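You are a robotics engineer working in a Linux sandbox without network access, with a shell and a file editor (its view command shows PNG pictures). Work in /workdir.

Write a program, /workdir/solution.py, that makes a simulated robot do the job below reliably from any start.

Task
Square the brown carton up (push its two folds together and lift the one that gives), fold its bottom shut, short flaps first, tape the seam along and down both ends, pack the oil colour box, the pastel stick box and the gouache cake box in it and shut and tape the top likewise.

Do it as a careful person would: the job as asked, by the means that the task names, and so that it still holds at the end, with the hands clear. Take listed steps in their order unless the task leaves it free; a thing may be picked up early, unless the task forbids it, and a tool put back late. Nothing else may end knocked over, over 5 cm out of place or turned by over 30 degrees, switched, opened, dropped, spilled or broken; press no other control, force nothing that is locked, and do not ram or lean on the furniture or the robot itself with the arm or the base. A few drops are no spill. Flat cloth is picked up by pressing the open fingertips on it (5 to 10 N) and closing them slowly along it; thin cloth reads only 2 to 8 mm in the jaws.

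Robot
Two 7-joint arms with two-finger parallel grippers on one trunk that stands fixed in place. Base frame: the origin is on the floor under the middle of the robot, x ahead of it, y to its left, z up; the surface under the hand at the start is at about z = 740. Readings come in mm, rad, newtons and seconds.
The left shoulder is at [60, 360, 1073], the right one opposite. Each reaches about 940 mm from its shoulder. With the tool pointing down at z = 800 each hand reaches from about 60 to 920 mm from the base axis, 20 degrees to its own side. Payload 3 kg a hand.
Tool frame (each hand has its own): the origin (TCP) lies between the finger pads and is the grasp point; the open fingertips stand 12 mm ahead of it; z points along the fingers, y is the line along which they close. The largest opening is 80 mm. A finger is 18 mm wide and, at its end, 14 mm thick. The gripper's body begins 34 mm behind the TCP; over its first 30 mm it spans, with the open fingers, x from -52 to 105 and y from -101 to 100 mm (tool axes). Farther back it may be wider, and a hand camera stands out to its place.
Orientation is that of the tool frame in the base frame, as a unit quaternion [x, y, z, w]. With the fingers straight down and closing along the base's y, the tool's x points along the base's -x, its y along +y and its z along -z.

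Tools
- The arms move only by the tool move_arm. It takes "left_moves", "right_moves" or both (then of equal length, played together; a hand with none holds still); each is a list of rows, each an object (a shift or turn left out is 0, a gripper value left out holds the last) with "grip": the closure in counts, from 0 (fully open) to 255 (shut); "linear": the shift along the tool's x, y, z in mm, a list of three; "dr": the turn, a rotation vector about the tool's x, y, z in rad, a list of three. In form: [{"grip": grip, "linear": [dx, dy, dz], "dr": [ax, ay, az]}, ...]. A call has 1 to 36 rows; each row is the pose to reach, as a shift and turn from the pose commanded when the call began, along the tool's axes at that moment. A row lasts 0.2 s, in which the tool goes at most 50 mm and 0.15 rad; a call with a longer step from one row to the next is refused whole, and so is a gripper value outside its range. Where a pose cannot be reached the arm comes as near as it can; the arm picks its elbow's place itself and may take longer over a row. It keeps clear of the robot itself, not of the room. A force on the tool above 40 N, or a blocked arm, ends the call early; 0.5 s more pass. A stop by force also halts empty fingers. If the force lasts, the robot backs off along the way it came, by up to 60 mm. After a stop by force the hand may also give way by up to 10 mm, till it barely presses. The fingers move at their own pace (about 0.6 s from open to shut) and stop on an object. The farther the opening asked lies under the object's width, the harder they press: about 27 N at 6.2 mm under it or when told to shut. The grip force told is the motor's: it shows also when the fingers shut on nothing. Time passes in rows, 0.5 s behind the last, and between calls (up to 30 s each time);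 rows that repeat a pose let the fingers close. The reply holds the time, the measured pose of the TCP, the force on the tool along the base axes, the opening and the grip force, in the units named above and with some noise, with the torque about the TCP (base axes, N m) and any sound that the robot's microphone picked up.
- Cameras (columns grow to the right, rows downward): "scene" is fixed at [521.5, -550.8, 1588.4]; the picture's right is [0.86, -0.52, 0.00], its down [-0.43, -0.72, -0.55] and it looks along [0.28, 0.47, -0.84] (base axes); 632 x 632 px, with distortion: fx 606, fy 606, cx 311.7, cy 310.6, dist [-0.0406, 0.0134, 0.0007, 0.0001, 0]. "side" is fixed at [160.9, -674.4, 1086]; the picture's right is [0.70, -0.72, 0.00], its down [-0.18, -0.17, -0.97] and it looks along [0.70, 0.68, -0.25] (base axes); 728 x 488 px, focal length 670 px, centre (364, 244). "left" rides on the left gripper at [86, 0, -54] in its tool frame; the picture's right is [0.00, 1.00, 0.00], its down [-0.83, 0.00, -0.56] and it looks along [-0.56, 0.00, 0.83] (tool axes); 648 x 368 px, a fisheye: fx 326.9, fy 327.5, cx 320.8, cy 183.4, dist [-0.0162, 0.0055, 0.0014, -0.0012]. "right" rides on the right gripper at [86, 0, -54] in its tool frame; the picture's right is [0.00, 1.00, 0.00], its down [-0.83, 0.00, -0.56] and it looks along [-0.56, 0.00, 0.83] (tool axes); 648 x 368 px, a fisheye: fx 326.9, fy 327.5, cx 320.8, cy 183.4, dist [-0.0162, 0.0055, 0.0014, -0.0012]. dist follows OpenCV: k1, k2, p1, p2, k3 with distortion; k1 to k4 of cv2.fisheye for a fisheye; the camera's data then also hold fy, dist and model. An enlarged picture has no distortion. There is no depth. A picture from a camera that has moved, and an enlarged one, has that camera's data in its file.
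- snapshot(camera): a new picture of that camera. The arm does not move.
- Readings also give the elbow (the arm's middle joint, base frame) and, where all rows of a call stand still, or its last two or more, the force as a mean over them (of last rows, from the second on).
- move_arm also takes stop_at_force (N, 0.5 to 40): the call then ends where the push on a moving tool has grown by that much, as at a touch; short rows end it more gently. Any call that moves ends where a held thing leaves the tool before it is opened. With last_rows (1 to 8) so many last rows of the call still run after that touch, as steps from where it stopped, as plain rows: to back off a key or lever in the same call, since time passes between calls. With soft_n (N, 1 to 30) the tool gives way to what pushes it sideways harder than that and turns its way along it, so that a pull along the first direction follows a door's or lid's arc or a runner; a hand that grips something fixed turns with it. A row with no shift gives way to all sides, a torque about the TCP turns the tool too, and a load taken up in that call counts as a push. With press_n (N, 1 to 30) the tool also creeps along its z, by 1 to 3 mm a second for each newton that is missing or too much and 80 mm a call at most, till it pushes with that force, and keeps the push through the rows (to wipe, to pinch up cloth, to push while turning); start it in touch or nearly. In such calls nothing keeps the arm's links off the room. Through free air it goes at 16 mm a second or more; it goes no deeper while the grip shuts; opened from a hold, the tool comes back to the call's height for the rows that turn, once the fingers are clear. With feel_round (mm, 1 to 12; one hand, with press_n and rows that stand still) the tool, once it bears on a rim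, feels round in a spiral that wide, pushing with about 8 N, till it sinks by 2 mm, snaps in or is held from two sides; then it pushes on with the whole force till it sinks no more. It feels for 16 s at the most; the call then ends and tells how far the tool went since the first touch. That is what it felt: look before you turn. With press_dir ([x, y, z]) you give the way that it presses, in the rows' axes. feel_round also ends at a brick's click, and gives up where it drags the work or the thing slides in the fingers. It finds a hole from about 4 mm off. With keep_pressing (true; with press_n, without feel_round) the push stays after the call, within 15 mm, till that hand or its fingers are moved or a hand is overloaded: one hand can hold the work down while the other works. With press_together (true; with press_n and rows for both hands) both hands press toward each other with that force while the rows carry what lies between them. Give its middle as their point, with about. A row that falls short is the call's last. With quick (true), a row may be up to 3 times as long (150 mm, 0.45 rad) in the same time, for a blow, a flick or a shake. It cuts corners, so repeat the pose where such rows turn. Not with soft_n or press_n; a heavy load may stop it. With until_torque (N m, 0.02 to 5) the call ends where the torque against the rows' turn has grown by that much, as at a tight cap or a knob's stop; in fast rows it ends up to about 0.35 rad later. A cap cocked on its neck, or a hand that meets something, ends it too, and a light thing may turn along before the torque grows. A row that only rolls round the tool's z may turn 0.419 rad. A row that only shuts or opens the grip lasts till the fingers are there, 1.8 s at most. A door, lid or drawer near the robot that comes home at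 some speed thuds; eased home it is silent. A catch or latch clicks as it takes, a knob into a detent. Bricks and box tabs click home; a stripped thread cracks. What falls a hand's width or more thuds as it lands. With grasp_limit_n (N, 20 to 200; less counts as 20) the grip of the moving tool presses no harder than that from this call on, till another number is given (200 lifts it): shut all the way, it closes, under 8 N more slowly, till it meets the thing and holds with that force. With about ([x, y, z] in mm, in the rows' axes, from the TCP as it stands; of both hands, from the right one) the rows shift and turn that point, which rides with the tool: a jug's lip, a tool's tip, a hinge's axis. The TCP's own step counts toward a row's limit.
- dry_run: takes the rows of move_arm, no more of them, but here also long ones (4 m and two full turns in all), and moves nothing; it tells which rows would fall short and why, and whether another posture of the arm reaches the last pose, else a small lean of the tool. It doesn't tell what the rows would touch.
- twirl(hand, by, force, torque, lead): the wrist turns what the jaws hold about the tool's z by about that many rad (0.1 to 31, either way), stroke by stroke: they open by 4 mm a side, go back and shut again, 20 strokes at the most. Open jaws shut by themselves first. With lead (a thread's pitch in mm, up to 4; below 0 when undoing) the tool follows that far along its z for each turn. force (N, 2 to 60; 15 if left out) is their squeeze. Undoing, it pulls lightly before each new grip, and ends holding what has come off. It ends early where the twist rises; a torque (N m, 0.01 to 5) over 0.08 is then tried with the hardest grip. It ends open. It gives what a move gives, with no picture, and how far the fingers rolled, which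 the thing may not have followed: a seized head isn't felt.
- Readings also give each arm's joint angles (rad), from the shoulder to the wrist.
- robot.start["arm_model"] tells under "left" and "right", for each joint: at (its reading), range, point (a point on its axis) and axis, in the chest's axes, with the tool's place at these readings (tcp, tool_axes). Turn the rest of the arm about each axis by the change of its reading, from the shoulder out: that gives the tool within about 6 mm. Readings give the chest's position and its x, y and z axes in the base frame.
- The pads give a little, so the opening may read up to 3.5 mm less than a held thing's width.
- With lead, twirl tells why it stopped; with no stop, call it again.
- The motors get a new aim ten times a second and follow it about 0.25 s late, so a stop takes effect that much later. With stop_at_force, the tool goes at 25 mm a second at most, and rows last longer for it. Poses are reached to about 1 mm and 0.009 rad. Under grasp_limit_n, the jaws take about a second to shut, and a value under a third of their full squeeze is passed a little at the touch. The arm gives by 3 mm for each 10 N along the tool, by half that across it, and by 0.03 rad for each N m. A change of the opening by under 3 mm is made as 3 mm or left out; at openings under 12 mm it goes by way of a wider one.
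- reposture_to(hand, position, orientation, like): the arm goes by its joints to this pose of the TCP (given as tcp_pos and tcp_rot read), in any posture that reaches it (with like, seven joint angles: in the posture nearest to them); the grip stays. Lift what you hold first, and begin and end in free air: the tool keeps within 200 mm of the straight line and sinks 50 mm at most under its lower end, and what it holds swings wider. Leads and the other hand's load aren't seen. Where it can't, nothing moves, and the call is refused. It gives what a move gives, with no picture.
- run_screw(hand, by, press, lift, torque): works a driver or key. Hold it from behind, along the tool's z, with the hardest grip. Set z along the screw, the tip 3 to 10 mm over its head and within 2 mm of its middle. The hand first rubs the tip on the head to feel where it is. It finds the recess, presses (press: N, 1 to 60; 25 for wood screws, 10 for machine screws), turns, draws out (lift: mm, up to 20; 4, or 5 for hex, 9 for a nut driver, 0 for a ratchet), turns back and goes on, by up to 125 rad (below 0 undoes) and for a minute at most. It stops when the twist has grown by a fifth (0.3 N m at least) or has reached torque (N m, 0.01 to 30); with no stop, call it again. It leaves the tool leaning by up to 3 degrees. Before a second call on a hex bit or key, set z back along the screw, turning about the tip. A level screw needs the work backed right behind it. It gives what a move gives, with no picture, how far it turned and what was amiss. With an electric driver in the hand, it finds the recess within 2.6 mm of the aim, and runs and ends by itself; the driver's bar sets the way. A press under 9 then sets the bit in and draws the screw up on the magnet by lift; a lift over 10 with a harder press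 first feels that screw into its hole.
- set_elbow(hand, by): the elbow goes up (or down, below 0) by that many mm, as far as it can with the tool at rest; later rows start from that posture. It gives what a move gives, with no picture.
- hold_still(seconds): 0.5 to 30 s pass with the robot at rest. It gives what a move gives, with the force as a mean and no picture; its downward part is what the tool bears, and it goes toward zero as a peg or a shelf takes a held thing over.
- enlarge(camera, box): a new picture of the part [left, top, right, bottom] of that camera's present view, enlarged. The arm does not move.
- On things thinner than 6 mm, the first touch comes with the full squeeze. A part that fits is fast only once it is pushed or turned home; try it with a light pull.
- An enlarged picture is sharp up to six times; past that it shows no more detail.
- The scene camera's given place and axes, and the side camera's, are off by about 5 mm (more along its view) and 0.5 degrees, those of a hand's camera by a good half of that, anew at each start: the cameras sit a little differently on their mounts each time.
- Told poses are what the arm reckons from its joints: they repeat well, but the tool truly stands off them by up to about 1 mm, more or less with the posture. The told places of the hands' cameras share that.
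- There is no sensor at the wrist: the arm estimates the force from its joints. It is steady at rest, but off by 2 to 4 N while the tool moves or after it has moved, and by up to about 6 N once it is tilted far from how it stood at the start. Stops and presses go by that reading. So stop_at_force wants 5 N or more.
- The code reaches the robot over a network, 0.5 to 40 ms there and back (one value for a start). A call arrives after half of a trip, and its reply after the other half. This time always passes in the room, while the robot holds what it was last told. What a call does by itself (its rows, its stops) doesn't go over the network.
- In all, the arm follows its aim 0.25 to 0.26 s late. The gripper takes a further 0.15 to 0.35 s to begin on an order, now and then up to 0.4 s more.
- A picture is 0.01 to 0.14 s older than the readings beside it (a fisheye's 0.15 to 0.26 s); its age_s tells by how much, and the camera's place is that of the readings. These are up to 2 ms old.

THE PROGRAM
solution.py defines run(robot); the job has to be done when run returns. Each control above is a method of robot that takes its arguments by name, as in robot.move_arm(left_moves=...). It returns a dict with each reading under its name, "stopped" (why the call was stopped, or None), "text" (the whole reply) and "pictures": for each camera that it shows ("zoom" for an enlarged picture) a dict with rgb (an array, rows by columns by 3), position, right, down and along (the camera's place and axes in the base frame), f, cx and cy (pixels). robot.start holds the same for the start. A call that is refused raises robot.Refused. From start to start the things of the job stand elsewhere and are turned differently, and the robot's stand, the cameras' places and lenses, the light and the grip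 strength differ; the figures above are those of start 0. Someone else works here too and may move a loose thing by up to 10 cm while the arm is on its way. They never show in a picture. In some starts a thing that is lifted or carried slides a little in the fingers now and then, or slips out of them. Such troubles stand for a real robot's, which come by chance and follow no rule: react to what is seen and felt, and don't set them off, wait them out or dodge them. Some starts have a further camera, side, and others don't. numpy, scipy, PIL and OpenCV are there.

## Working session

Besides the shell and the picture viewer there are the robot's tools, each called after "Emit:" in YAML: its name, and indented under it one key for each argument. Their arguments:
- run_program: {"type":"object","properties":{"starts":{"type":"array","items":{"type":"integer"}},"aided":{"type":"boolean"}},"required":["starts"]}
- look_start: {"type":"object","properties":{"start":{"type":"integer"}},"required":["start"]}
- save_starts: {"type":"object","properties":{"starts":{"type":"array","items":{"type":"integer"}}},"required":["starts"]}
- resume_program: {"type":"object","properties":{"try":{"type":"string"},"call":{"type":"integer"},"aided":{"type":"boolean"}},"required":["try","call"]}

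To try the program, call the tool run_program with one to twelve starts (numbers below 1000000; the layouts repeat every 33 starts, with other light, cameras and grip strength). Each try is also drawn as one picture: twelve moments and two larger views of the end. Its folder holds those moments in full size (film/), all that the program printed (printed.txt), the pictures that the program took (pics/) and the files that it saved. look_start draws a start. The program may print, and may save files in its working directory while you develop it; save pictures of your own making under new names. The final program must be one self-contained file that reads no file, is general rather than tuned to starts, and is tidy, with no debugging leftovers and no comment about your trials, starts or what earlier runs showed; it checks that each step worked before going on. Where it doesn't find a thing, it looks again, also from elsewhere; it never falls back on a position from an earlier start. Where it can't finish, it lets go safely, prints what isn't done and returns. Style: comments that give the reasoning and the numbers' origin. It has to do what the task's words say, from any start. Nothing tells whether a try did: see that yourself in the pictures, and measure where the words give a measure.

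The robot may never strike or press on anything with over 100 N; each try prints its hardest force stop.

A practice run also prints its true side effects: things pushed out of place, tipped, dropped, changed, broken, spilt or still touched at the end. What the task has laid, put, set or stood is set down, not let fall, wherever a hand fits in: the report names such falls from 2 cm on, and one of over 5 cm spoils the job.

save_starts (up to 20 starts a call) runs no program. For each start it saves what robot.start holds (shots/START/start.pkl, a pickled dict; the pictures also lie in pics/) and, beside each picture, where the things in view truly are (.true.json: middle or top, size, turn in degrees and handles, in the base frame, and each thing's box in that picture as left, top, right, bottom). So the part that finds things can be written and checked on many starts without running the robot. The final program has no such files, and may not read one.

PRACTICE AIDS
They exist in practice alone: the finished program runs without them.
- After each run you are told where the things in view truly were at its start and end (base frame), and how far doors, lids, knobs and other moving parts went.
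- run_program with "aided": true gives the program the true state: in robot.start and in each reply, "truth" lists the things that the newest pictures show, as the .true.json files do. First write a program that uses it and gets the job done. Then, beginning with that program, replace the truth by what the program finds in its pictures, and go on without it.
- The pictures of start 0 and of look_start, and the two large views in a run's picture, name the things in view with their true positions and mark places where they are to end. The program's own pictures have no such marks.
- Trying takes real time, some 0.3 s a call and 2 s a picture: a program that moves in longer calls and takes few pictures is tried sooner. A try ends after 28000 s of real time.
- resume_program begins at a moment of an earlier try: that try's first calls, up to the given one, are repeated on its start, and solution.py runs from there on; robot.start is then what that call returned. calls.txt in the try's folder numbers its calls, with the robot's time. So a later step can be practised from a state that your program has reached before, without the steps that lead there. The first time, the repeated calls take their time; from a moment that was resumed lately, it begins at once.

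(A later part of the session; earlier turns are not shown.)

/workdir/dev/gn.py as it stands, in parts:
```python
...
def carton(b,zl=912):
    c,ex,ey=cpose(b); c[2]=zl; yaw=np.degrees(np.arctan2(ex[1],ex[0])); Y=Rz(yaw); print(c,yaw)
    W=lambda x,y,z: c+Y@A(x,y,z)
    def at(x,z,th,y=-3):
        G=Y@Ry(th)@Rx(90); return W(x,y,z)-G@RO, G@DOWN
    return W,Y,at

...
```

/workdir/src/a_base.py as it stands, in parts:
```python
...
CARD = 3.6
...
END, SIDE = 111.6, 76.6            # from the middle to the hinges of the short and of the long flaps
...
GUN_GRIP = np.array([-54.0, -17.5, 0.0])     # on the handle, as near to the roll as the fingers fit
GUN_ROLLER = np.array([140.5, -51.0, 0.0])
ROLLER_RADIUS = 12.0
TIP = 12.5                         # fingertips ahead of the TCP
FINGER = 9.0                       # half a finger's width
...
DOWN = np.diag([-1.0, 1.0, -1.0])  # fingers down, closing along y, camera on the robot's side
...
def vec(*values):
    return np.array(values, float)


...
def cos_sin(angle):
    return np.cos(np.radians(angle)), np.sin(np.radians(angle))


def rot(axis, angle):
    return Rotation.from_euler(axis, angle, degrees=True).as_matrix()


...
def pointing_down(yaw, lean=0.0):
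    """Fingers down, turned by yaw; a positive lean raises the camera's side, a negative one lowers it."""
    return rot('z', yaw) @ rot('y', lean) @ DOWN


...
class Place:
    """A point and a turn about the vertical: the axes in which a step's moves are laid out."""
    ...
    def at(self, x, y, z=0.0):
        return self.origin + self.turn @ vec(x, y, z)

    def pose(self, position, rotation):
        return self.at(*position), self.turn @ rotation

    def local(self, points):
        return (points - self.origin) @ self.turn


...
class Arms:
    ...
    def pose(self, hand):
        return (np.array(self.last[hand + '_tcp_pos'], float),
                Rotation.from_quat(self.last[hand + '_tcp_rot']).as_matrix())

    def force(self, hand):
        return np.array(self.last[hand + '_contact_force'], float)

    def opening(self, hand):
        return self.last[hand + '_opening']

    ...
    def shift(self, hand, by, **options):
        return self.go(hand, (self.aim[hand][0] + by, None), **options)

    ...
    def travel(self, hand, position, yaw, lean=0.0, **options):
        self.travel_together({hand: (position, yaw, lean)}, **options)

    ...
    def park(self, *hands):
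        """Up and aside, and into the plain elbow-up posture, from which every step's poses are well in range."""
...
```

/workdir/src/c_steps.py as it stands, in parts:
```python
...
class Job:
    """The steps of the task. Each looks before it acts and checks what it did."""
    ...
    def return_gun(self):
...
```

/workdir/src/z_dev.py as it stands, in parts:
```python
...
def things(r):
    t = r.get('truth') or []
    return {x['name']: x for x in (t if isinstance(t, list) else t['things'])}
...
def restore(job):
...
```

View /workdir/runs/055_start23/film.png

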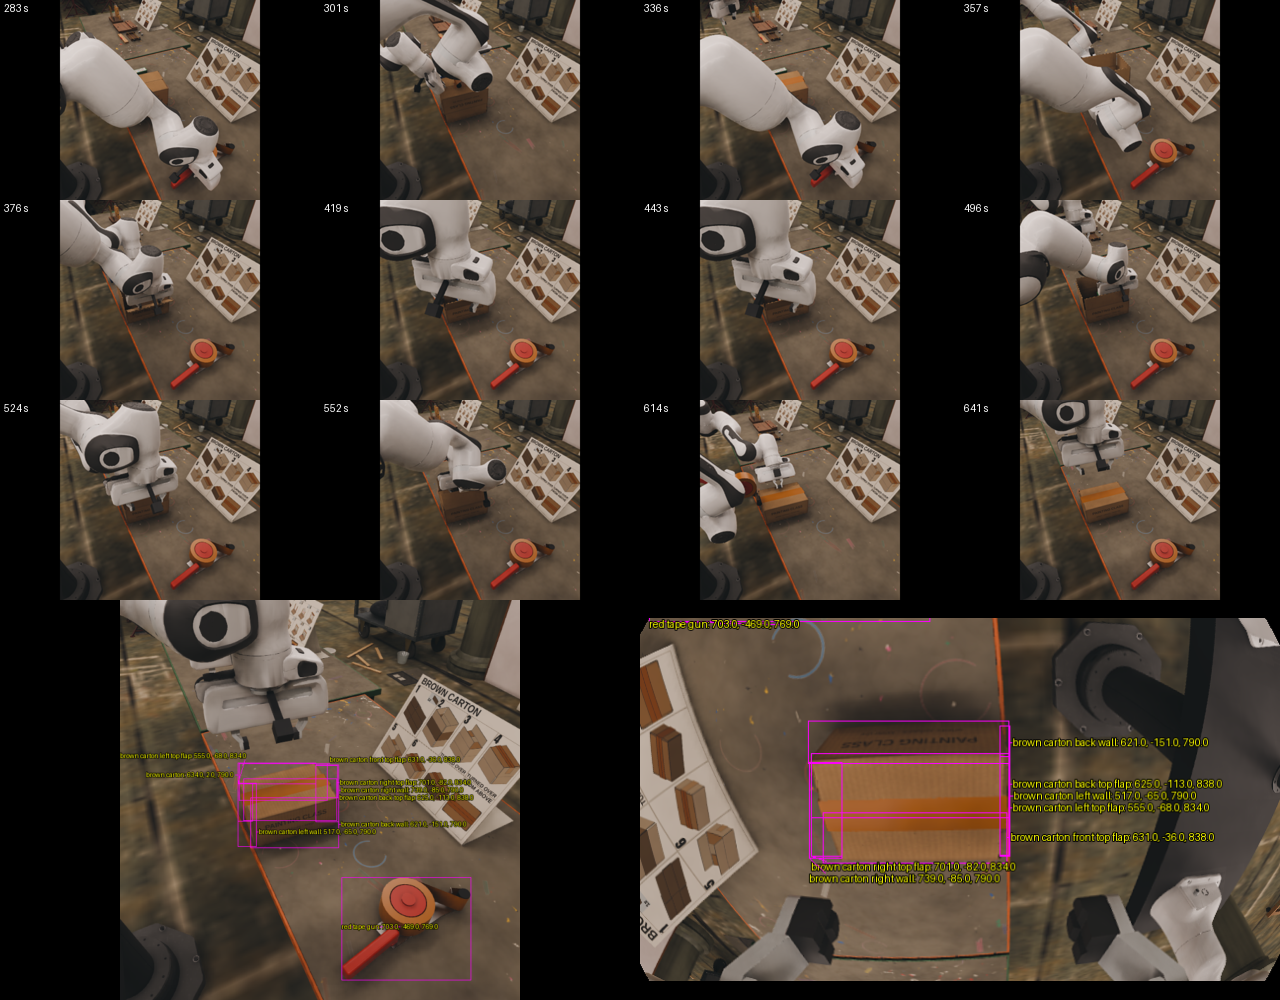

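```bash
cd /workdir; dev/lg 055 "tape:|release|pack:" 70 200
```

```text
290.4 tape:830 R[787.1 -96.2 1126.2]F[1.5 -0.5 -0.8]o22m63 C[636 0 864] y174.0 t90 phi87 b 90 90 90 90 t -0 nan 4 -0
291.7 tape:831 R[781.7 -95. 1051.7]F[1.1 -0.9 1.2]o22m58 C[636 0 864] y174.0 t90 phi87 b 90 90 90 90 t -0 nan 4 -0
293.2 tape:833 R[760.7 -93.5 1052.7]F[6.6 -0.8 0.2]o22m62 C[635 0 864] y174.0 t90 phi87 b 90 90 90 90 t -0 nan 4 -0
295.5 tape:834 R[760.4 -94.2 1101.9]F[5.6 -0.9 -2.2]o22m67 C[635 0 864] y174.0 t90 phi87 b 90 90 90 90 t -0 nan 4 -1 heard: rip
297.6 tape:835 R[745. -92.1 1118.5]F[8.2 -2. 1.2]o22m71 C[635 0 864] y174.0 t90 phi87 b 90 90 90 90 t -0 nan 4 -1 heard: rip
301.3 tape:836 R[619.8 -77. 1122.8]F[3.5 -0.4 8.2]o22m55 C[635 0 864] y174.0 t90 phi87 b 90 90 90 90 t -0 nan 4 -1 heard: rip, rip
302.2 tape:843 L[524.1 -62.9 953.2]F[2.1 1.3 1.4]o1m41 C[635 1 864] y174.0 t90 phi87 b 90 90 90 90 t -0 nan 4 -0
305.9 tape:844 L[629.8 -17.7 938.8]F[-0.4 3.3 1.1]o1m64 C[635 2 864] y174.0 t90 phi87 b 90 90 90 90 t -0 0 nan 1
307.0 tape:846 L[630.3 -17.9 928.4]F[0.7 4.2 10.3]o1m63 C[635 2 864] y174.0 t90 phi87 b 90 90 90 90 t -0 0 nan 1
312.7 tape:848 R[381.6 -51.5 1059.2]F[3.4 -1.3 7.]o22m14 C[635 2 864] y174.0 t90 phi87 b 90 90 90 90 t -0 0 nan 1 heard: rip, rip, rip [-3 -19 26 162 117 80 -21]
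314.6 tape:849 R[367.7 -49.7 1058.5]F[-0.4 0.3 10.7]o22m12 C[635 2 864] y174.0 t90 phi87 b 90 90 90 90 t -0 0 nan 1 [-2 -21 26 164 118 80 -21]
316.9 tape:850 R[370.1 -49.7 994.7]F[2. 0.1 13.6]o30m14 C[635 2 864] y174.0 t90 phi87 b 90 90 90 90 t -0 0 nan 1 heard: rip [-4 -6 26 162 117 81 -36]
318.4 tape:852 R[397.3 -52.7 1018.5]F[-0.9 0.3 14.1]o31m17 C[635 2 864] y174.0 t90 phi87 b 90 90 90 90 t -0 0 nan 1
319.6 tape:852 R[412.5 -54.2 1028.5]F[-1.8 0. 16.9]o31m19 C[635 2 864] y174.0 t90 phi87 b 90 90 90 90 t -0 0 nan 1 heard: rip
320.5 tape:852 R[424.9 -55.3 1034.9]F[0. 0.2 18.5]o32m21 C[635 2 864] y174.0 t90 phi87 b 90 90 90 90 t -0 0 nan 1
321.4 tape:852 R[438.4 -56.8 1040.8]F[-1.3 0.4 17.9]o33m23 C[635 2 864] y174.0 t90 phi87 b 90 90 90 90 t -0 0 nan 1 heard: rip
322.3 tape:852 R[451.6 -58.4 1046.]F[-1.6 0.2 21.8]o34m25 C[635 2 864] y174.0 t90 phi87 b 90 90 90 90 t -0 0 nan 1
325.2 tape:855 R[389.1 -53.2 1140.]F[1.6 0.3 -0.9]o22m16 C[635 2 864] y174.0 t90 phi87 b 90 90 90 90 t -0 0 nan 1 heard: rip
326.4 tape:856 L[629.8 42.6 1013.9]F[1.6 3.5 0.9]o1m65 C[635 2 864] y174.0 t90 phi87 b 90 90 90 90 t -0 0 nan 1
380.0 pack:921 R[562.4 -209.6 1093.1]F[-0.7 1.5 1.4]o80m55 C[631 1 790] y-6.0 t90 phi87 b 90 90 90 90 t -0 0 -23 -23
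381.8 pack:921 R[499.8 -380.1 1100.5]F[-0.6 2. 3.4]o80m41 C[631 1 790] y-6.0 t90 phi87 b 90 90 90 90 t -0 0 -23 -23
383.5 pack:922 L[651. 249.9 999.7]F[0.6 -1. 1.1]o80m62 C[631 1 790] y-6.0 t90 phi87 b 90 90 nan 90 t -0 0 -23 -23
394.3 pack:933 L[593.7 253.5 974.4]F[-0.1 -0.8 -0.2]o51m35 C[631 1 790] y-6.0 t90 phi87 b 90 90 nan 90 t -0 0 -23 -23
397.3 pack:934 L[629.1 -67.4 972.6]F[0.3 -0.2 -1.3]o51m54 C[631 1 790] y-6.0 t90 phi87 b 90 90 90 90 t -0 0 -23 -23
400.2 pack:936 L[627.2 -66.3 794.7]F[0.8 -1.1 0.1]o51m41 C[631 1 790] y-6.0 t90 phi87 b 90 90 90 90 t -0 0 -23 -23
402.1 release:445 L[626.8 -66.5 779.9]F[0.5 -1.7 0.8]o51m39 C[631 1 790] y-6.0 t90 phi87 b 90 90 90 90 t -0 0 -23 -23
403.2 release:447 L[626.8 -66.6 780.1]F[0.2 -1.6 2.2]o66m39 C[631 1 790] y-6.0 t90 phi87 b 90 90 90 90 t -0 0 -23 -23
405.5 pack:938 L[626.4 -66.1 981.3]F[1.3 -1.1 -0.2]o66m55 C[631 1 790] y-6.0 t90 phi87 b 90 90 90 90 t -0 0 -23 -23
407.9 pack:921 R[562.8 -209.1 1092.9]F[-2.1 1.4 1.5]o80m55 C[631 1 790] y-6.0 t90 phi87 b 90 90 90 90 t -0 0 -23 -23
409.7 pack:921 R[499.5 -379.6 1101.]F[-0.4 2.1 1.9]o80m40 C[631 1 790] y-6.0 t90 phi87 b 90 90 90 90 t -0 0 -23 -23
411.4 pack:922 L[647.5 250.6 1000.4]F[1.9 -0.6 2.1]o80m62 C[631 1 790] y-6.0 t90 phi87 b 90 90 nan 90 t -0 0 -23 -23
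422.2 pack:933 L[591.3 359.1 973.6]F[0.6 0.7 0.8]o50m27 C[631 1 790] y-6.0 t90 phinan b nan nan nan nan t -0 0 -23 -23
426.0 pack:934 L[627.9 -65.8 975.3]F[1.4 -1.6 -0.2]o50m50 C[631 1 790] y-6.0 t90 phi87 b 90 90 90 90 t -0 0 -23 -23
428.7 pack:936 L[626.9 -66.8 810.7]F[0.6 0.5 0.8]o50m38 C[631 1 790] y-6.0 t90 phi87 b 90 90 90 90 t -0 0 -23 -23
429.8 release:445 L[626.9 -66.4 796.6]F[0.7 0.4 1.5]o50m37 C[631 1 790] y-6.0 t90 phi87 b 90 90 90 90 t -0 0 -23 -23
430.9 release:447 L[626.9 -66.5 796.7]F[0.7 0.1 2.3]o64m37 C[631 1 790] y-6.0 t90 phi87 b 90 90 90 90 t -0 0 -23 -23
433.1 pack:938 L[626.5 -66.9 979.2]F[1.7 -0.4 -1.1]o64m51 C[631 1 790] y-6.0 t90 phi87 b 90 90 90 90 t -0 0 -23 -23
436.3 pack:921 R[562.3 -209.4 1092.6]F[0.6 2. 2.6]o80m55 C[631 1 790] y-6.0 t90 phi87 b 90 90 90 90 t -0 0 -23 -23
438.1 pack:921 R[500.3 -379.8 1100.3]F[-0.3 3.2 1.1]o80m41 C[631 1 790] y-6.0 t90 phi87 b 90 90 90 90 t -0 0 -23 -23
440.5 pack:922 L[649.9 249.3 998.8]F[0.2 0.6 1.2]o80m64 C[631 1 790] y-6.0 t90 phi87 b 90 90 90 90 t -0 0 -23 -23
450.6 pack:933 L[734.2 255.3 974.5]F[1. 0.4 -0.5]o40m63 C[631 1 790] y-6.0 t90 phi87 b 90 90 nan 90 t -0 0 -23 -23
453.6 pack:934 L[626.7 -66.3 974.1]F[0.1 -0.7 0.2]o40m50 C[631 1 790] y-6.0 t90 phi87 b 90 90 90 90 t -0 0 -23 -23
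456.1 pack:936 L[627.3 -67.7 833.8]F[1.5 -1.6 1.5]o40m40 C[631 1 790] y-6.0 t90 phi87 b 90 90 90 90 t -0 0 -23 -23
457.2 release:445 L[627.3 -67.8 819.]F[1.4 -2.2 1.9]o40m38 C[631 1 790] y-6.0 t90 phi87 b 90 90 90 90 t -0 0 -23 -23
458.3 release:447 L[627.3 -67.8 819.1]F[1.2 -2. 2.7]o58m38 C[631 1 790] y-6.0 t90 phi87 b 90 90 90 90 t -0 0 -23 -23
460.2 pack:938 L[627.6 -66.2 980.]F[0.8 -0.3 0.3]o58m50 C[631 1 790] y-6.0 t90 phi87 b 90 90 90 90 t -0 0 -23 -23
589.6 tape:830 R[784.9 -95.7 1053.3]F[2.6 0.3 0.2]o22m54 C[630 1 790] y-6.0 t90 phi90 b 90 90 90 90 t 90 90 90 90
590.9 tape:831 R[779.5 -94.8 978.9]F[0.4 -0.4 0.4]o22m48 C[630 1 790] y-6.0 t90 phi90 b 90 90 90 90 t 90 90 90 90
592.4 tape:833 R[758.1 -93.3 979.7]F[6. -1. -0.3]o22m51 C[630 1 790] y-6.0 t90 phi90 b 90 90 90 90 t 90 90 90 90 heard: rip
594.7 tape:834 R[758.2 -92.3 1029.3]F[5.4 -1.1 -3.6]o22m56 C[630 1 790] y-6.0 t90 phi90 b 90 90 90 90 t 90 90 90 90 heard: snap, rip, rip
596.9 tape:835 R[742.5 -90.9 1046.1]F[8.3 -0.8 6.4]o22m60 C[630 1 790] y-6.0 t90 phi90 b 90 90 90 90 t 90 90 90 90 heard: rip
600.6 tape:836 R[617.1 -77.2 1047.9]F[3.6 0.5 8.]o22m55 C[630 1 790] y-6.0 t90 phi90 b 90 90 90 90 t 90 90 90 90 heard: rip, rip, rip
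601.3 tape:843 L[523.6 -67.9 878.1]F[1.4 1.2 0.7]o2m24 C[630 1 790] y-6.0 t90 phi90 b 90 90 90 90 t 90 90 90 90
605.7 tape:844 L[629.2 -17.1 864.3]F[1. 3.7 -0.4]o2m21 C[630 1 790] y-6.0 t90 phi90 b 90 90 90 90 t 90 90 90 90
606.8 tape:846 L[629. -16.9 854.8]F[-2. 4.9 9.8]o2m21 C[630 1 790] y-6.0 t90 phi90 b 90 90 90 90 t 90 90 90 90
612.5 tape:848 R[379.7 -52. 985.]F[4.7 -0.1 6.]o22m15 C[630 1 790] y-6.0 t90 phi90 b 90 90 90 90 t 90 90 90 90 heard: rip, rip
614.5 tape:849 R[363.2 -49.6 981.9]F[-5.8 1.7 7.7]o22m13 C[631 1 790] y-6.0 t90 phi90 b 90 90 90 90 t 90 90 90 90 [-28 -6 51 163 118 84 -33]
616.8 tape:850 R[366.1 -50.4 916.4]F[-1.1 0. 0.1]o22m18 C[635 1 790] y-6.0 t90 phi90 b 90 90 90 90 t 90 90 90 90 heard: rip, rip
618.4 tape:852 R[394.1 -53.5 939.3]F[-1.8 -1.1 -1.2]o22m20 C[635 1 790] y-6.0 t90 phi90 b 90 90 90 90 t 90 90 90 90 heard: snap, rip
620.7 tape:855 R[385.8 -52.6 1066.9]F[0.7 -1.5 -0.2]o22m14 C[635 1 790] y-6.0 t90 phi90 b 90 90 90 90 t 90 90 90 90 heard: snap [-23 -25 45 162 120 88 4]
622.6 tape:856 L[628.4 42.2 938.9]F[-0.2 2. 1.5]o2m26 C[634 2 790] y-5.0 t90 phi90 b 90 90 90 90 t 90 90 90 90
```

```bash
cd /workdir; ls runs/055*/obs runs/055*/pics | head -80 | tr '\n' ' '; cat dev/mont.py; cat dev/env.py | head -60
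```

```text
runs/055_start23/obs: 001_standing.pkl 002_standing.pkl 003_standing.pkl 004_box.pkl 005_standing.pkl 006_box.pkl 007_standing.pkl 008_box.pkl 009_standing.pkl 010_standing.pkl 011_standing.pkl 012_standing.pkl 013_standing.pkl 014_standing.pkl 015_standing.pkl 016_standing.pkl 017_gun.pkl 018_standing.pkl  runs/055_start23/pics: 252_left.json 252_left.png 253_right.json 253_right.png 266_left.json 266_left.png 267_right.json 267_right.png 274_left.json 274_left.png 275_right.json 275_right.png 280_left.json 280_left.png 293_left.json 293_left.png 294_right.json 294_right.png 299_left.json 299_left.png 312_left.json 312_left.png 313_right.json 313_right.png 319_left.json 319_left.png 331_left.json 331_left.png 332_right.json 332_right.png 341_left.json 341_left.png 342_right.json 342_right.png 349_left.json 349_left.png 350_right.json 350_right.png 358_left.json 358_left.png 359_right.json 359_right.png 366_left.json 366_left.png 367_right.json 367_right.png 375_left.json 375_left.png 376_right.json 376_right.png 384_left.json 384_left.png 385_right.json 385_right.png 404_right.json 404_right.png 406_right.json 406_right.png 436_left.json import sys
from PIL import Image, ImageDraw
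# usage: mont.py out cols width files...
out,cols,w=sys.argv[1],int(sys.argv[2]),int(sys.argv[3]); fs=sys.argv[4:]
ims=[Image.open(f).convert('RGB') for f in fs]
ims=[i.resize((w,int(i.height*w/i.width)),Image.LANCZOS) for i in ims]
rows=[ims[i:i+cols] for i in range(0,len(ims),cols)]
H=sum(max(i.height for i in r) for r in rows)
W=Image.new('RGB',(cols*w,H)); y=0; k=0
for r in rows:
    for j,i in enumerate(r):
        W.paste(i,(j*w,y)); ImageDraw.Draw(W).text((j*w+3,y+3),fs[k].split('/')[-1][:-4],fill=(255,255,0)); k+=1
    y+=max(i.height for i in r)
W.save(out); print(W.size)
import pickle,json,glob,sys
for f in ['lib0','kin','cam']: exec(open(f'/workdir/dev/{f}.py').read())
def start(s): return pickle.load(open(f'/workdir/shots/{s}/start.pkl','rb'))
```

```bash
cd /workdir; tail -2 runs/055*/calls.txt; cat > dev/x1.py <<'E'

def run(robot):
    job = Job(robot); arms = job.arms; restore(job); c = job.carton
    arms.park('left')
    arms.travel('right', c.at(-170, 0, 60), c.yaw, 0); robot.snapshot(camera='right')
    arms.travel('right', c.at(150, 0, 70), c.yaw + 180, 0); robot.snapshot(camera='right')
E
dev/m "" dev/x1.py
```

```text
381 640.9 s snapshot
382 640.9 s snapshot
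```

Emit:
resume_program:
  try: "055_start23"
  call: 382
  aided: true

```text
start 23: the program ran to its end; ended at 653 s after 6 calls; force stops 0; side effects: none; picture: runs/056_start23/film.png
truly, at the start (base frame, mm): brown carton middle [675.0, -85.0, 742.0], turned -90.0 degrees; oil colour box middle [626.0, 223.0, 755.0], turned 42.0 degrees; brown carton inside top [633.0, -85.0, 818.0], turned -90.0 degrees; pastel stick box middle [867.0, 157.0, 753.0], turned 64.0 degrees; gouache cake box middle [730.0, 188.0, 751.0], turned -84.0 degrees; brown carton back bottom flap middle [589.0, -235.0, 751.0], turned to 0.0 degrees (shut 90.0, open 0.0); brown carton front bottom flap middle [589.0, -85.0, 742.0], turned to 0.0 degrees (shut 90.0, open 0.0); brown carton back wall middle [675.0, -235.0, 751.0], turned to 178.0 degrees (shut 90.0, open 0.0); brown carton right bottom flap middle [593.0, -270.0, 744.0], turned to -0.0 degrees (shut 90.0, open 0.0); brown carton left bottom flap middle [593.0, -50.0, 748.0], turned to 0.0 degrees (shut 90.0, open 0.0); brown carton right wall middle [675.0, -270.0, 744.0], turned to 2.0 degrees (shut 90.0, open 0.0); brown carton left wall middle [675.0, -50.0, 748.0], turned to 2.0 degrees (shut 90.0, open 0.0); brown carton back top flap middle [761.0, -235.0, 751.0], turned to 0.0 degrees (shut 90.0, open 0.0); brown carton front top flap middle [761.0, -85.0, 742.0], turned to 0.0 degrees (shut 90.0, open 0.0); brown carton right top flap middle [757.0, -270.0, 744.0], turned to -0.0 degrees (shut 90.0, open 0.0); brown carton left top flap middle [757.0, -50.0, 748.0], turned to 0.0 degrees (shut 90.0, open 0.0)
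truly, at the end (base frame, mm): brown carton middle [657.0, 9.0, 790.0], turned 9.0 degrees; oil colour box middle [669.0, -66.0, 758.0], turned 99.0 degrees; pastel stick box middle [584.0, 358.0, 753.0], turned 1.0 degrees; gouache cake box middle [668.0, -66.0, 784.0], turned 99.0 degrees; brown carton right top flap middle [743.0, -55.0, 834.0], turned to 90.0 degrees (shut 90.0, open 0.0); brown carton right wall middle [780.0, -49.0, 790.0], turned to 89.2 degrees (shut 90.0, open 0.0); brown carton back top flap middle [677.0, -105.0, 838.0], turned to 90.3 degrees (shut 90.0, open 0.0); brown carton front top flap middle [663.0, -28.0, 838.0], turned to 90.3 degrees (shut 90.0, open 0.0); brown carton back wall middle [683.0, -142.0, 790.0], turned to 90.8 degrees (shut 90.0, open 0.0); brown carton right bottom flap middle [743.0, -55.0, 745.0], turned to 89.7 degrees (shut 90.0, open 0.0); brown carton back bottom flap middle [677.0, -105.0, 742.0], turned to 90.0 degrees (shut 90.0, open 0.0); brown carton left top flap middle [597.0, -78.0, 834.0], turned to 90.0 degrees (shut 90.0, open 0.0); brown carton front bottom flap middle [663.0, -28.0, 742.0], turned to 90.0 degrees (shut 90.0, open 0.0); brown carton left wall middle [559.0, -84.0, 790.0], turned to 89.2 degrees (shut 90.0, open 0.0); leaflet middle [1079.0, -160.0, 873.0], turned -90.0 degrees; red tape gun middle [699.0, -470.0, 769.0], turned 10.0 degrees
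truly, parts that move: brown carton back bottom flap turns from 90 (shut) to 0 (open) degrees: 0 at the start, 0 to 90.3 on the way, 90 at the end; brown carton front bottom flap turns from 90 (shut) to 0 (open) degrees: 0 at the start, 0 to 90.3 on the way, 90 at the end; brown carton back wall turns from 90 (shut) to 0 (open) degrees: 178 at the start, 90.8 to 178 on the way, 90.8 at the end; brown carton right bottom flap turns from 90 (shut) to 0 (open) degrees: -0 at the start, -0 to 90 on the way, 89.7 at the end; brown carton left bottom flap turns from 90 (shut) to 0 (open) degrees: 0 at the start, 0 to 90 on the way, 89.7 at the end; brown carton right wall turns from 90 (shut) to 0 (open) degrees: 2 at the start, 2 to 89.2 on the way, 89.2 at the end; brown carton left wall turns from 90 (shut) to 0 (open) degrees: 2 at the start, 2 to 89.2 on the way, 89.2 at the end; brown carton back top flap turns from 90 (shut) to 0 (open) degrees: 0 at the start, -52.5 to 90.3 on the way, 90.3 at the end
restored back2 mismatch 2.4
```

```bash
cd /workdir; ls runs/056*/pics; python3 dev/mont.py tmp/a.png 2 648 runs/056*/pics/*.png runs/055*/pics/252_left.png runs/055*/pics/253_right.png
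```

```text
439_right.json
439_right.png
443_right.json
443_right.png
445_right.json
445_right.png
(1296, 1104)
```

View /workdir/tmp/a.png

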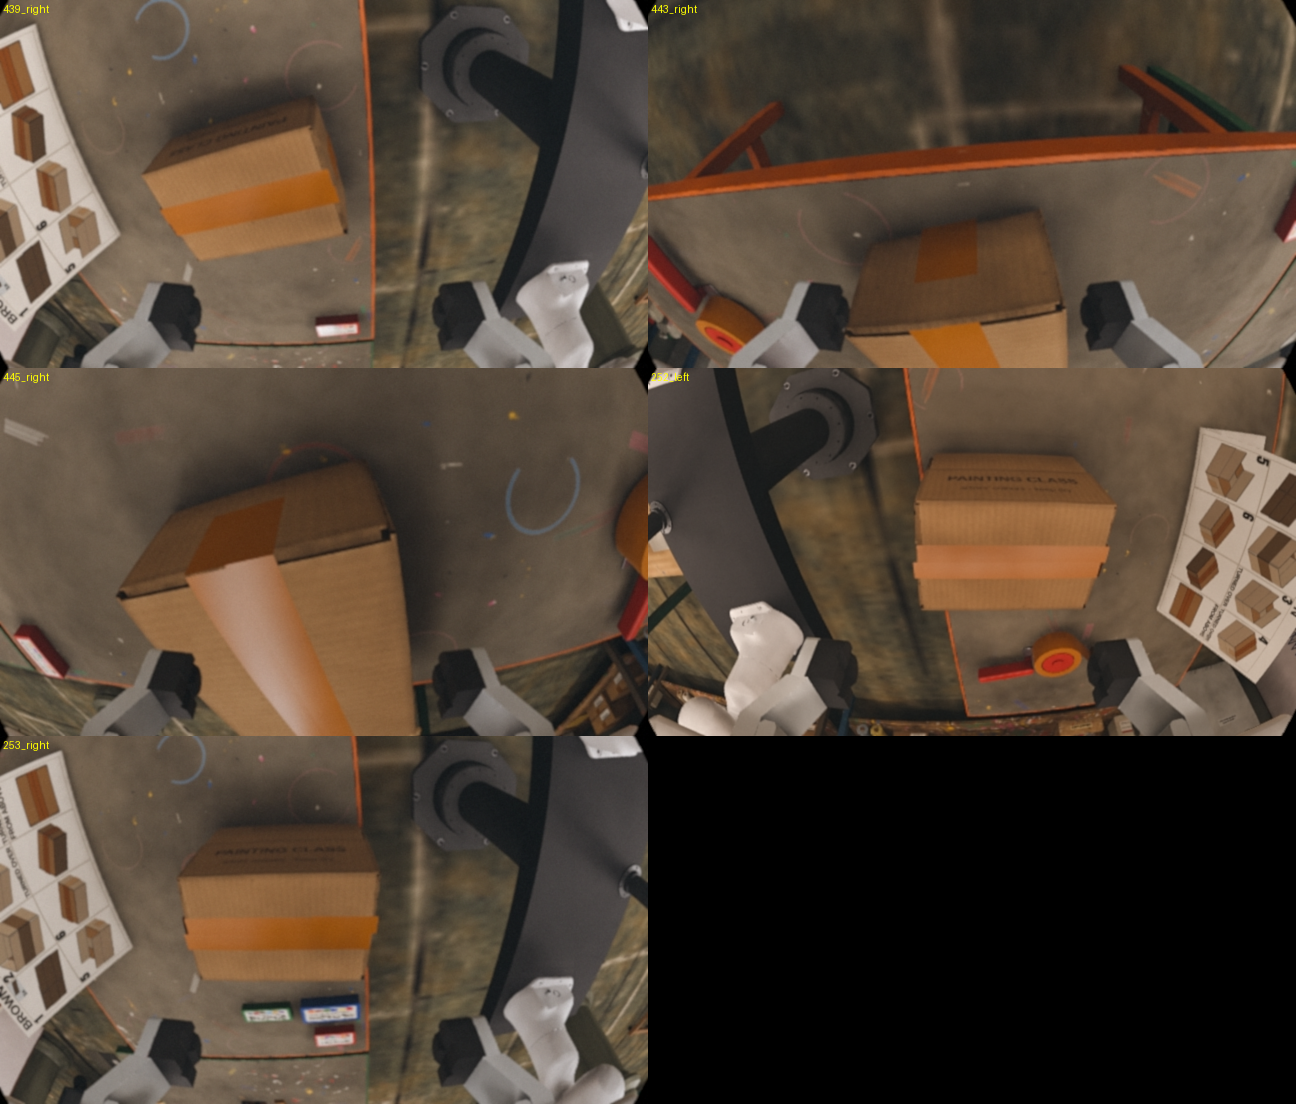

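```bash
cd /workdir; ls shots/23/pics shots/0/pics; for s in $(seq 0 32); do ls shots/$s/pics | grep -c side.png; done | tr '\n' ' '; grep -E "tape:" runs/051*/log.txt | sed 's/  */ /g; s/C\[.*t -0 [^ ]* [^ ]* [^ ]*//' | cut -c1-150; cat dev/gn.py | head -50
```

```text
shots/0/pics:
000_left.json
000_left.png
000_left.true.json
000_right.json
000_right.png
000_right.true.json
000_scene.json
000_scene.png
000_scene.true.json
000_side.json
000_side.png
000_side.true.json

shots/23/pics:
000_left.json
000_left.png
000_left.true.json
000_right.json
000_right.png
000_right.true.json
000_scene.json
000_scene.png
000_scene.true.json
000_side.json
000_side.png
000_side.true.json
1 1 1 1 1 1 1 1 1 1 1 1 1 1 1 1 1 1 1 1 1 1 1 1 1 1 1 1 1 1 1 1 1 285.4 tape:824 R[ 784.6 -91.6 1127.3]F[ 1.8 1.3 -0.6]o22m65 
286.7 tape:825 R[ 780. -91.3 1051.9]F[ 1.8 -0.7 0.5]o22m60 
288.2 tape:827 R[ 758.4 -90.3 1053.2]F[ 8.2 -0.9 -0.1]o22m64 
290.5 tape:828 R[ 758.3 -90.6 1102.4]F[ 5.5 -1. -2.4]o22m68  heard: rip, rip
292.6 tape:829 R[ 741.8 -88.7 1121.7]F[ 8.6 -1.5 10.5]o22m71  heard: rip
296.5 tape:830 R[ 616.8 -72.5 1122. ]F[1.9 0.7 4.8]o22m55  heard: rip, rip, rip
297.2 tape:837 L[525.2 -59.3 951.1]F[ 0.5 -0.7 0.7]o2m42 
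300.9 tape:838 L[631.2 -11.5 937.7]F[0.7 3.3 0.3]o2m64 
302.1 tape:840 L[630.9 -12.1 928.5]F[-2.6 3.8 15.2]o2m63 
307.8 tape:842 R[ 378.6 -46.9 1058.5]F[ 3.2 -0.1 6.6]o22m14  heard: rip, rip, rip, rip [ 7 -17 16 162 117 77 -23]
309.7 tape:843 R[ 364.1 -44.2 1054.1]F[-6.1 0.1 2.5]o22m12  heard: rip [ 8 -19 17 164 118 77 -20]
312.0 tape:844 R[365.3 -45.1 988.5]F[-3.6 0.8 1.4]o22m13  heard: rip [ 7 -5 16 162 118 80 -32]
313.5 tape:846 R[ 392.9 -48.3 1011.5]F[-3.9 0.8 -2.1]o22m17  heard: snap
315.6 tape:849 R[ 304.1 -38.1 1097.1]F[ 2.1 0.7 -2.2]o22m3  [ 16 -40 19 172 125 71 -16]
316.8 tape:850 L[ 631.3 48. 1013.1]F[0. 3.2 0.2]o2m65 
RO=A(140.5,-51,0)-A(-54,-17.5,0)
def getgun(b,g0=A(704,-466,769),yaw=10):
    G=Rz(yaw); p=g0+G@A(-55,-17,0); R=G@DOWN
    b.go(right=[(A(660,-330,1020),Rz(45)@DOWN),(p+A(0,0,150),R),(p+A(0,0,60),R)],rgrip=0,tag=None)
    b.go(right=[(p,R)],step=15,tag=None)
    b.grip('right',255,grasp_limit_n=200)
    b.go(right=[(p+A(0,0,100),R)],step=25,tag=None); gs(b,'lift')
def gt(b,tag):
    ft(b,tag); T=truth(b)
    for n,t in T.items():
        if 'carton' not in n and 'box' not in n and 'gun' not in n or 'tape' in n and 'gun' not in n: print('     ',t)
def carton(b,zl=912):
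    c,ex,ey=cpose(b); c[2]=zl; yaw=np.degrees(np.arctan2(ex[1],ex[0])); Y=Rz(yaw); print(c,yaw)
    W=lambda x,y,z: c+Y@A(x,y,z)
    def at(x,z,th,y=-3):
        G=Y@Ry(th)@Rx(90); return W(x,y,z)-G@RO, G@DOWN
    return W,Y,at

def give(th,F):
    a=np.radians(th+9.8); t=A(np.sin(a),np.cos(a))
    return 0.3*F+1.16*t*(t@F)
def rolled(at,x,z,th,n,N=6,drag=3):
    # n: direction of the surface normal (deg; 0 = +x, 90 = up)
    c,s=cs(n); F=N*A(c,s)+drag*A(s,-c); p=A(x,z)+12*A(c,s)-give(th,F)
    return at(p[0],p[1],th)
def gp(b,W,Y):
    g=truth(b).get('red tape gun'); p,R=b.meas('right')
    print('     roller by hand',Y.T@(p+R@DOWN@RO-W(0,0,0)),'rel',R.T@(A(*g['centre'])-p) if g else None,'open',b.last['right_opening'])
def putgun(b,g0=A(704,-466,769),yaw=10):
    G=Rz(yaw); p=g0+G@A(-55,-17,3); R=G@DOWN
    b.go(right=[(A(520,-330,1020),Rx(45)@DOWN),(p+A(0,0,120),R),(p+A(0,0,25),R)],tag=None)
    b.go(right=[(p-A(0,0,1),R)],step=8,tag=None); gs(b,'down')
    b.grip('right',0)
    b.go(right=[(p+A(0,0,150),R)],tag=None)
```

```bash
cd /workdir; cat > dev/x1.py <<'E'

DX = -3.0
def run(robot):
    job = Job(robot); arms = job.arms; restore(job); carton = job.carton
    true = Place(carton.origin.copy(), carton.yaw); carton.origin = carton.at(-DX, 0, 0)
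    wall, top, tail = END + CARD / 2, CARD / 2, 60.0
    def gun_at(x, z, pitch, y=-3.0):
        turn = rot('y', pitch) @ rot('x', 90)
        return carton.pose(vec(x, y, z) - turn @ (GUN_ROLLER - GUN_GRIP), turn @ DOWN)
    def rolling(x, z, normal, pitch, push, drag=3.0):
        cos, sin = cos_sin(normal)
        load = push * vec(cos, sin) + drag * vec(sin, -cos)
        across = vec(*cos_sin(pitch + 9.8)[::-1])
        x, z = vec(x, z) + ROLLER_RADIUS * vec(cos, sin) - 0.3 * load - 1.16 * across * (across @ load)
        return gun_at(x, z, pitch)
    ro = lambda p: true.local(p[0] + p[1] @ DOWN @ (GUN_ROLLER - GUN_GRIP))
    def go(tag, *w, **o):
        arms.heard = ''; arms.go('right', *w, **o)
        print(tag, 'aim', ro(arms.aim['right']), 'is', ro(arms.pose('right')), 'F', arms.force('right'), 'M', np.round(arms.last['right_moment'], 2).tolist(), arms.opening('right'), things(arms.last).get('brown carton', {}).get('centre'), arms.heard)
    go('over', gun_at(160, 60, 30, -250), gun_at(150, 40, 85, -100), gun_at(145, 20, 85), step=35, turn=7)
    go('down', gun_at(140, 5 - tail, 85), step=25)
    go('in', gun_at(115, 5 - tail, 85), step=5)
    go('up', gun_at(115, -5, 85), step=6)
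    go('round', gun_at(114, 4, 85), gun_at(110, 8, 85), gun_at(100, 9, 85), step=4)
    go('top', gun_at(20, 9, 85), rolling(-20, top, 90, 85, 6), step=8)
    slanted = pointing_down(-90, -45)
    beside = lambda z: carton.pose(vec(0, 56, z) - TIP * slanted[:, 2] - FINGER * slanted[:, 0], slanted)
    arms.shift('left', vec(-10, 0, 30))
    arms.go('left', carton.pose(vec(-110, 130, 90), rot('x', -25) @ pointing_down(-45)), carton.pose(vec(0, 110, 60), slanted), beside(12))
    arms.go('left', beside(-3), step=6)
    go('flat', rolling(-60, top, 90, 60, 6), rolling(-100, top, 90, 35, 6), step=10, turn=3.5)
    go('edge', rolling(-wall, top, 90, 35, 5), step=5)
    go('out', gun_at(-wall - 11, 6, 35), gun_at(-wall - 17, 0, 35), gun_at(-wall - 17, -6, 35), step=5)
    go('push', rolling(-wall, -6, 180, 35, 10, 0), step=5)
    robot.enlarge(camera='side', box=[250, 150, 490, 350])
    go('tail', rolling(-wall, -tail - 3, 180, 35, 10), step=8)
    for pitch in (45, 50, 54, 58, 62):
        go(f'tip{pitch}', rolling(-wall, -tail - 3, 180, pitch, 8, 0), step=8, turn=2.3)
        if 'snap' in arms.heard: break
    go('away', gun_at(-155, -tail, 45), step=20)
    go('up', gun_at(-155, 50, 55), step=20)
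    go('side', gun_at(-50, 100, 55, -250))
    arms.shift('left', vec(0, 60, 90))
    arms.travel('left', true.at(-150, 0, 110), true.yaw, 0); robot.snapshot(camera='left')
    arms.travel('left', true.at(130, 0, 110), true.yaw + 180, 0); robot.snapshot(camera='left')
E
dev/m "" dev/x1.py
```

```text
(no output)
```

Emit:
resume_program:
  try: "052_start23"
  call: 180
  aided: true

```text
start 23: the program crashed; ended at 349 s after 30 calls; force stops 0; side effects: cp gun is still touched; picture: runs/057_start23/film.png
truly, at the start (base frame, mm): brown carton middle [675.0, -85.0, 742.0], turned -90.0 degrees; oil colour box middle [626.0, 223.0, 755.0], turned 42.0 degrees; brown carton inside top [633.0, -85.0, 818.0], turned -90.0 degrees; pastel stick box middle [867.0, 157.0, 753.0], turned 64.0 degrees; gouache cake box middle [730.0, 188.0, 751.0], turned -84.0 degrees; brown carton back bottom flap middle [589.0, -235.0, 751.0], turned to 0.0 degrees (shut 90.0, open 0.0); brown carton front bottom flap middle [589.0, -85.0, 742.0], turned to 0.0 degrees (shut 90.0, open 0.0); brown carton back wall middle [675.0, -235.0, 751.0], turned to 178.0 degrees (shut 90.0, open 0.0); brown carton right bottom flap middle [593.0, -270.0, 744.0], turned to -0.0 degrees (shut 90.0, open 0.0); brown carton left bottom flap middle [593.0, -50.0, 748.0], turned to 0.0 degrees (shut 90.0, open 0.0); brown carton right wall middle [675.0, -270.0, 744.0], turned to 2.0 degrees (shut 90.0, open 0.0); brown carton left wall middle [675.0, -50.0, 748.0], turned to 2.0 degrees (shut 90.0, open 0.0); brown carton back top flap middle [761.0, -235.0, 751.0], turned to 0.0 degrees (shut 90.0, open 0.0); brown carton front top flap middle [761.0, -85.0,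 742.0], turned to 0.0 degrees (shut 90.0, open 0.0); brown carton right top flap middle [757.0, -270.0, 744.0], turned to -0.0 degrees (shut 90.0, open 0.0); brown carton left top flap middle [757.0, -50.0, 748.0], turned to 0.0 degrees (shut 90.0, open 0.0)
truly, at the end (base frame, mm): brown carton middle [633.0, 3.0, 864.0], turned 175.0 degrees; oil colour box middle [584.0, 254.0, 755.0], turned 0.0 degrees; brown carton inside top [626.0, -73.0, 906.0], turned 175.0 degrees; pastel stick box middle [582.0, 359.0, 753.0], turned 0.0 degrees; gouache cake box middle [726.0, 255.0, 751.0], turned 0.0 degrees; red tape gun middle [514.0, -315.0, 1157.0], turned -6.0 degrees; brown carton left bottom flap middle [697.0, -78.0, 908.0], turned to 90.0 degrees (shut 90.0, open 0.0); brown carton front bottom flap middle [630.0, -35.0, 912.0], turned to 90.3 degrees (shut 90.0, open 0.0); brown carton left wall middle [734.0, -83.0, 864.0], turned to 87.4 degrees (shut 90.0, open 0.0); brown carton back bottom flap middle [616.0, -111.0, 912.0], turned to 90.3 degrees (shut 90.0, open 0.0); brown carton right bottom flap middle [549.0, -67.0, 908.0], turned to 90.0 degrees (shut 90.0, open 0.0); brown carton back wall middle [613.0, -149.0, 864.0], turned to 92.6 degrees (shut 90.0, open 0.0); brown carton left top flap middle [734.0, -83.0, 782.0], turned to 0.1 degrees (shut 90.0, open 0.0); brown carton right wall middle [512.0, -62.0, 864.0], turned to 87.4 degrees (shut 90.0, open 0.0); brown carton front top flap middle [633.0, 3.0, 778.0], turned to 0.6 degrees (shut 90.0, open 0.0); brown carton back top flap middle [613.0, -148.0, 778.0], turned to 1.3 degrees (shut 90.0, open 0.0)
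truly, parts that move: brown carton back bottom flap turns from 90 (shut) to 0 (open) degrees: 0 at the start, 0 to 90.3 on the way, 90.3 at the end; brown carton front bottom flap turns from 90 (shut) to 0 (open) degrees: 0 at the start, 0 to 90.3 on the way, 90.3 at the end; brown carton back wall turns from 90 (shut) to 0 (open) degrees: 178 at the start, 92.5 to 178 on the way, 92.6 at the end; brown carton right bottom flap turns from 90 (shut) to 0 (open) degrees: -0 at the start, -0 to 90 on the way, 90 at the end; brown carton left bottom flap turns from 90 (shut) to 0 (open) degrees: 0 at the start, 0 to 90 on the way, 90 at the end; brown carton right wall turns from 90 (shut) to 0 (open) degrees: 2 at the start, 2 to 87.5 on the way, 87.4 at the end; brown carton left wall turns from 90 (shut) to 0 (open) degrees: 2 at the start, 2 to 87.5 on the way, 87.4 at the end; brown carton back top flap turns from 90 (shut) to 0 (open) degrees: 0 at the start, 0 to 4.4 on the way, 1.3 at the end
.4] M [-0.65, -2.1, 0.6] 30.8 [634.0, 2.0, 864.0] heard: rip
tip50 aim [-113.1   -3.   -59. ] is [-98.3  -0.1 -45.7] F [-1.3  1.  15.5] M [-0.63, -2.34, 0.38] 31.5 [634.0, 2.0, 864.0] 
tip54 aim [-112.5   -3.   -59.3] is [-95.3  -0.  -45.6] F [-1.5 -0.3 18.8] M [-0.68, -2.38, 0.6] 31.9 [634.0, 2.0, 864.0] heard: rip
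tip58 aim [-112.    -3.   -59.8] is [-94.5  -0.6 -46.8] F [-1.3  0.2 19.6] M [-0.6, -2.51, 0.66] 33.1 [634.0, 2.0, 864.0] 
tip62 aim [-111.6   -3.   -60.2] is [-92.2   0.5 -47. ] F [-2.4 -0.4 20.3] M [-0.48, -2.64, 0.47] 34.2 [634.0, 2.0, 864.0] heard: rip
away aim [-152.   -3.  -60.] is [-147.7   -2.8  -57. ] F [ 1.7 -0.4  5.3] M [-0.25, -0.6, 0.63] 33.4 [634.0, 2.0, 864.0] heard: rip
up aim [-152.   -3.   50.] is [-150.7   -2.2   49.5] F [ 1.3 -1.4 -1.4] M [-0.2, 0.32, 0.57] 22.0 [634.0, 2.0, 864.0] heard: rip
side aim [ -47. -250.  100.] is [ -46.4 -249.3   99.6] F [ 0.7 -0.3  0.6] M [-0.41, 0.43, 0.6] 22.0 [634.0, 2.0, 864.0] heard: snap
Traceback (most recent call last):
  File "solution.py", line 248, in travel_together
    self.move({hand: self.swing(hand, *goal) for hand, goal in goals.items()}, **options)
    ~~~~~~~~~^^^^^^^^^^^^^^^^^^^^^^^^^^^^^^^^^^^^^^^^^^^^^^^^^^^^^^^^^^^^^^^^^^^^^^^^^^^^
  File "solution.py", line 204, in move
    raise Trouble(stopped) if stopped else OutOfReach('a pose was out of reach')
<run_path>.OutOfReach: a pose was out of reach

During handling of the above exception, another exception occurred:

Traceback (most recent call last):
  File "solution.py", line 1062, in run
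    arms.travel('left', true.at(130, 0, 110), true.yaw + 180, 0); robot.snapshot(camera='left')
    ~~~~~~~~~~~^^^^^^^^^^^^^^^^^^^^^^^^^^^^^^^^^^^^^^^^^^^^^^^^^
  File "solution.py", line 243, in travel
    self.travel_together({hand: (position, yaw, lean)}, **options)
    ~~~~~~~~~~~~~~~~~~~~^^^^^^^^^^^^^^^^^^^^^^^^^^^^^^^^^^^^^^^^^^
  File "solution.py", line 251, in travel_together
    self.move({hand: self.swing(hand, *goal) for hand, goal in goals.items()}, **options)
    ~~~~~~~~~^^^^^^^^^^^^^^^^^^^^^^^^^^^^^^^^^^^^^^^^^^^^^^^^^^^^^^^^^^^^^^^^^^^^^^^^^^^^
  File "solution.py", line 204, in move
    raise Trouble(stopped) if stopped else OutOfReach('a pose was out of reach')
<run_path>.OutOfReach: a pose was out of reach
```

```bash
cd /workdir; head -13 runs/057*/printed.txt | sed 's/  */ /g'; ls runs/057*/pics;  python3 dev/mont.py tmp/a.png 2 648 $(ls runs/057*/pics/*.png | tail -2)
```

```text
restored gun mismatch 0.3
over aim [148. -3. 20.] is [149.7 -1.5 18.2] F [ 1.3 0.8 -0.5] M [-0.33, 0.11, 0.63] 22.0 [636.0, 0.0, 864.0] 
down aim [143. -3. -55.] is [143.4 -3. -56.2] F [ 1.5 -0.5 1.4] M [-0.46, 0.12, 0.62] 22.0 [636.0, 0.0, 864.0] 
in aim [118. -3. -55.] is [124.9 -4.2 -56.4] F [ 6.8 -0.7 0.3] M [-0.3, -0.45, 0.63] 22.0 [635.0, 0.0, 864.0] 
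up aim [118. -3. -5.] is [124.3 -4.5 -6.9] F [ 5.2 -1. -2.7] M [-0.32, -0.4, 0.64] 22.0 [635.0, 0.0, 864.0] 
round aim [103. -3. 9.] is [114.8 -3.4 8.4] F [ 8. -2.1 0.1] M [-0.09, -1.14, 0.61] 22.4 [634.0, 0.0, 864.0] heard: rip
top aim [-20.8 -3. 12.2] is [-18.4 -1.6 14.8] F [3.8 0.3 8.7] M [-0.38, 0.1, 0.77] 22.0 [634.0, 0.0, 864.0] heard: rip, rip
flat aim [-103.1 -3. 6.8] is [-96.9 -1.7 12. ] F [ 3.4 -2.5 7.6] M [-0.36, -0.83, 0.78] 22.0 [634.0, 2.0, 864.0] heard: rip, rip
edge aim [-115.9 -3. 7.6] is [-110.6 -1.1 11.9] F [ 3.5 -0.8 6. ] M [-0.32, -0.64, 0.83] 22.0 [634.0, 2.0, 864.0] 
out aim [-127.4 -3. -6. ] is [-119.9 -0. 3. ] F [ 0.7 -0.3 10.5] M [-0.51, -1.13, 0.71] 23.2 [634.0, 2.0, 864.0] 
push aim [-113.6 -3. -0.2] is [-109.3 -1.4 3.1] F [1.1 0. 5.1] M [-0.16, -0.44, 0.61] 22.8 [634.0, 2.0, 864.0] 
tail aim [-115.4 -3. -59.9] is [-104.7 -0.7 -45.6] F [-1. 2.5 14. ] M [-0.59, -1.95, 0.53] 29.3 [634.0, 2.0, 864.0] heard: rip
tip45 aim [-113.8 -3. -58.6] is [-100.5 -0.2 -45.6] F [-0.5 0.4 14.4] M [-0.65, -2.1, 0.6] 30.8 [634.0, 2.0, 864.0] heard: rip
236_zoom.json
236_zoom.png
249_left.json
249_left.png
(1296, 434)
```

View /workdir/tmp/a.png

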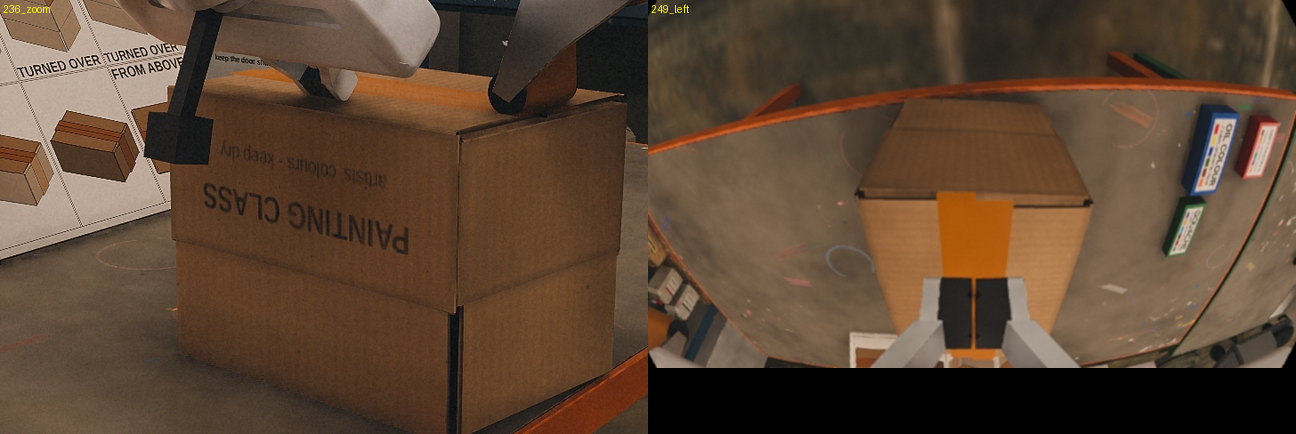

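```bash
cd /workdir; python3 - <<'E'
s=open('dev/x1.py').read()
s=s.replace("""    go('round', gun_at(114, 4, 85), gun_at(110, 8, 85), gun_at(100, 9, 85), step=4)
""","""    go('round', gun_at(118, 4, 85), gun_at(122, 16, 85), gun_at(106, 17, 85), step=6)
    go('press', gun_at(106, 11, 85), step=4)
""").replace("go('top', gun_at(20, 9, 85), rolling","go('top', gun_at(20, 11, 85), rolling")
s=s.replace("gun_at(-wall - 11, 6, 35), gun_at(-wall - 17, 0, 35), gun_at(-wall - 17, -6, 35), step=5","gun_at(-wall - 28, 10, 35), gun_at(-wall - 26, -8, 35), step=6")
s=s.replace("rolling(-wall, -6, 180, 35, 10, 0)","rolling(-wall, -8, 180, 35, 10, 0)")
s=s[:s.index("    go('side'")]+"""    arms.shift('left', vec(0, 60, 90)); arms.park('left'); job.return_gun()
    arms.travel('right', true.at(-130, 0, 110), true.yaw, 0, opening=80); robot.snapshot(camera='right')
    arms.travel('right', true.at(130, 0, 110), true.yaw + 180, 0); robot.snapshot(camera='right')
"""
open('dev/x1.py','w').write(s)
E
dev/m "" dev/x1.py
```

```text
(no output)
```

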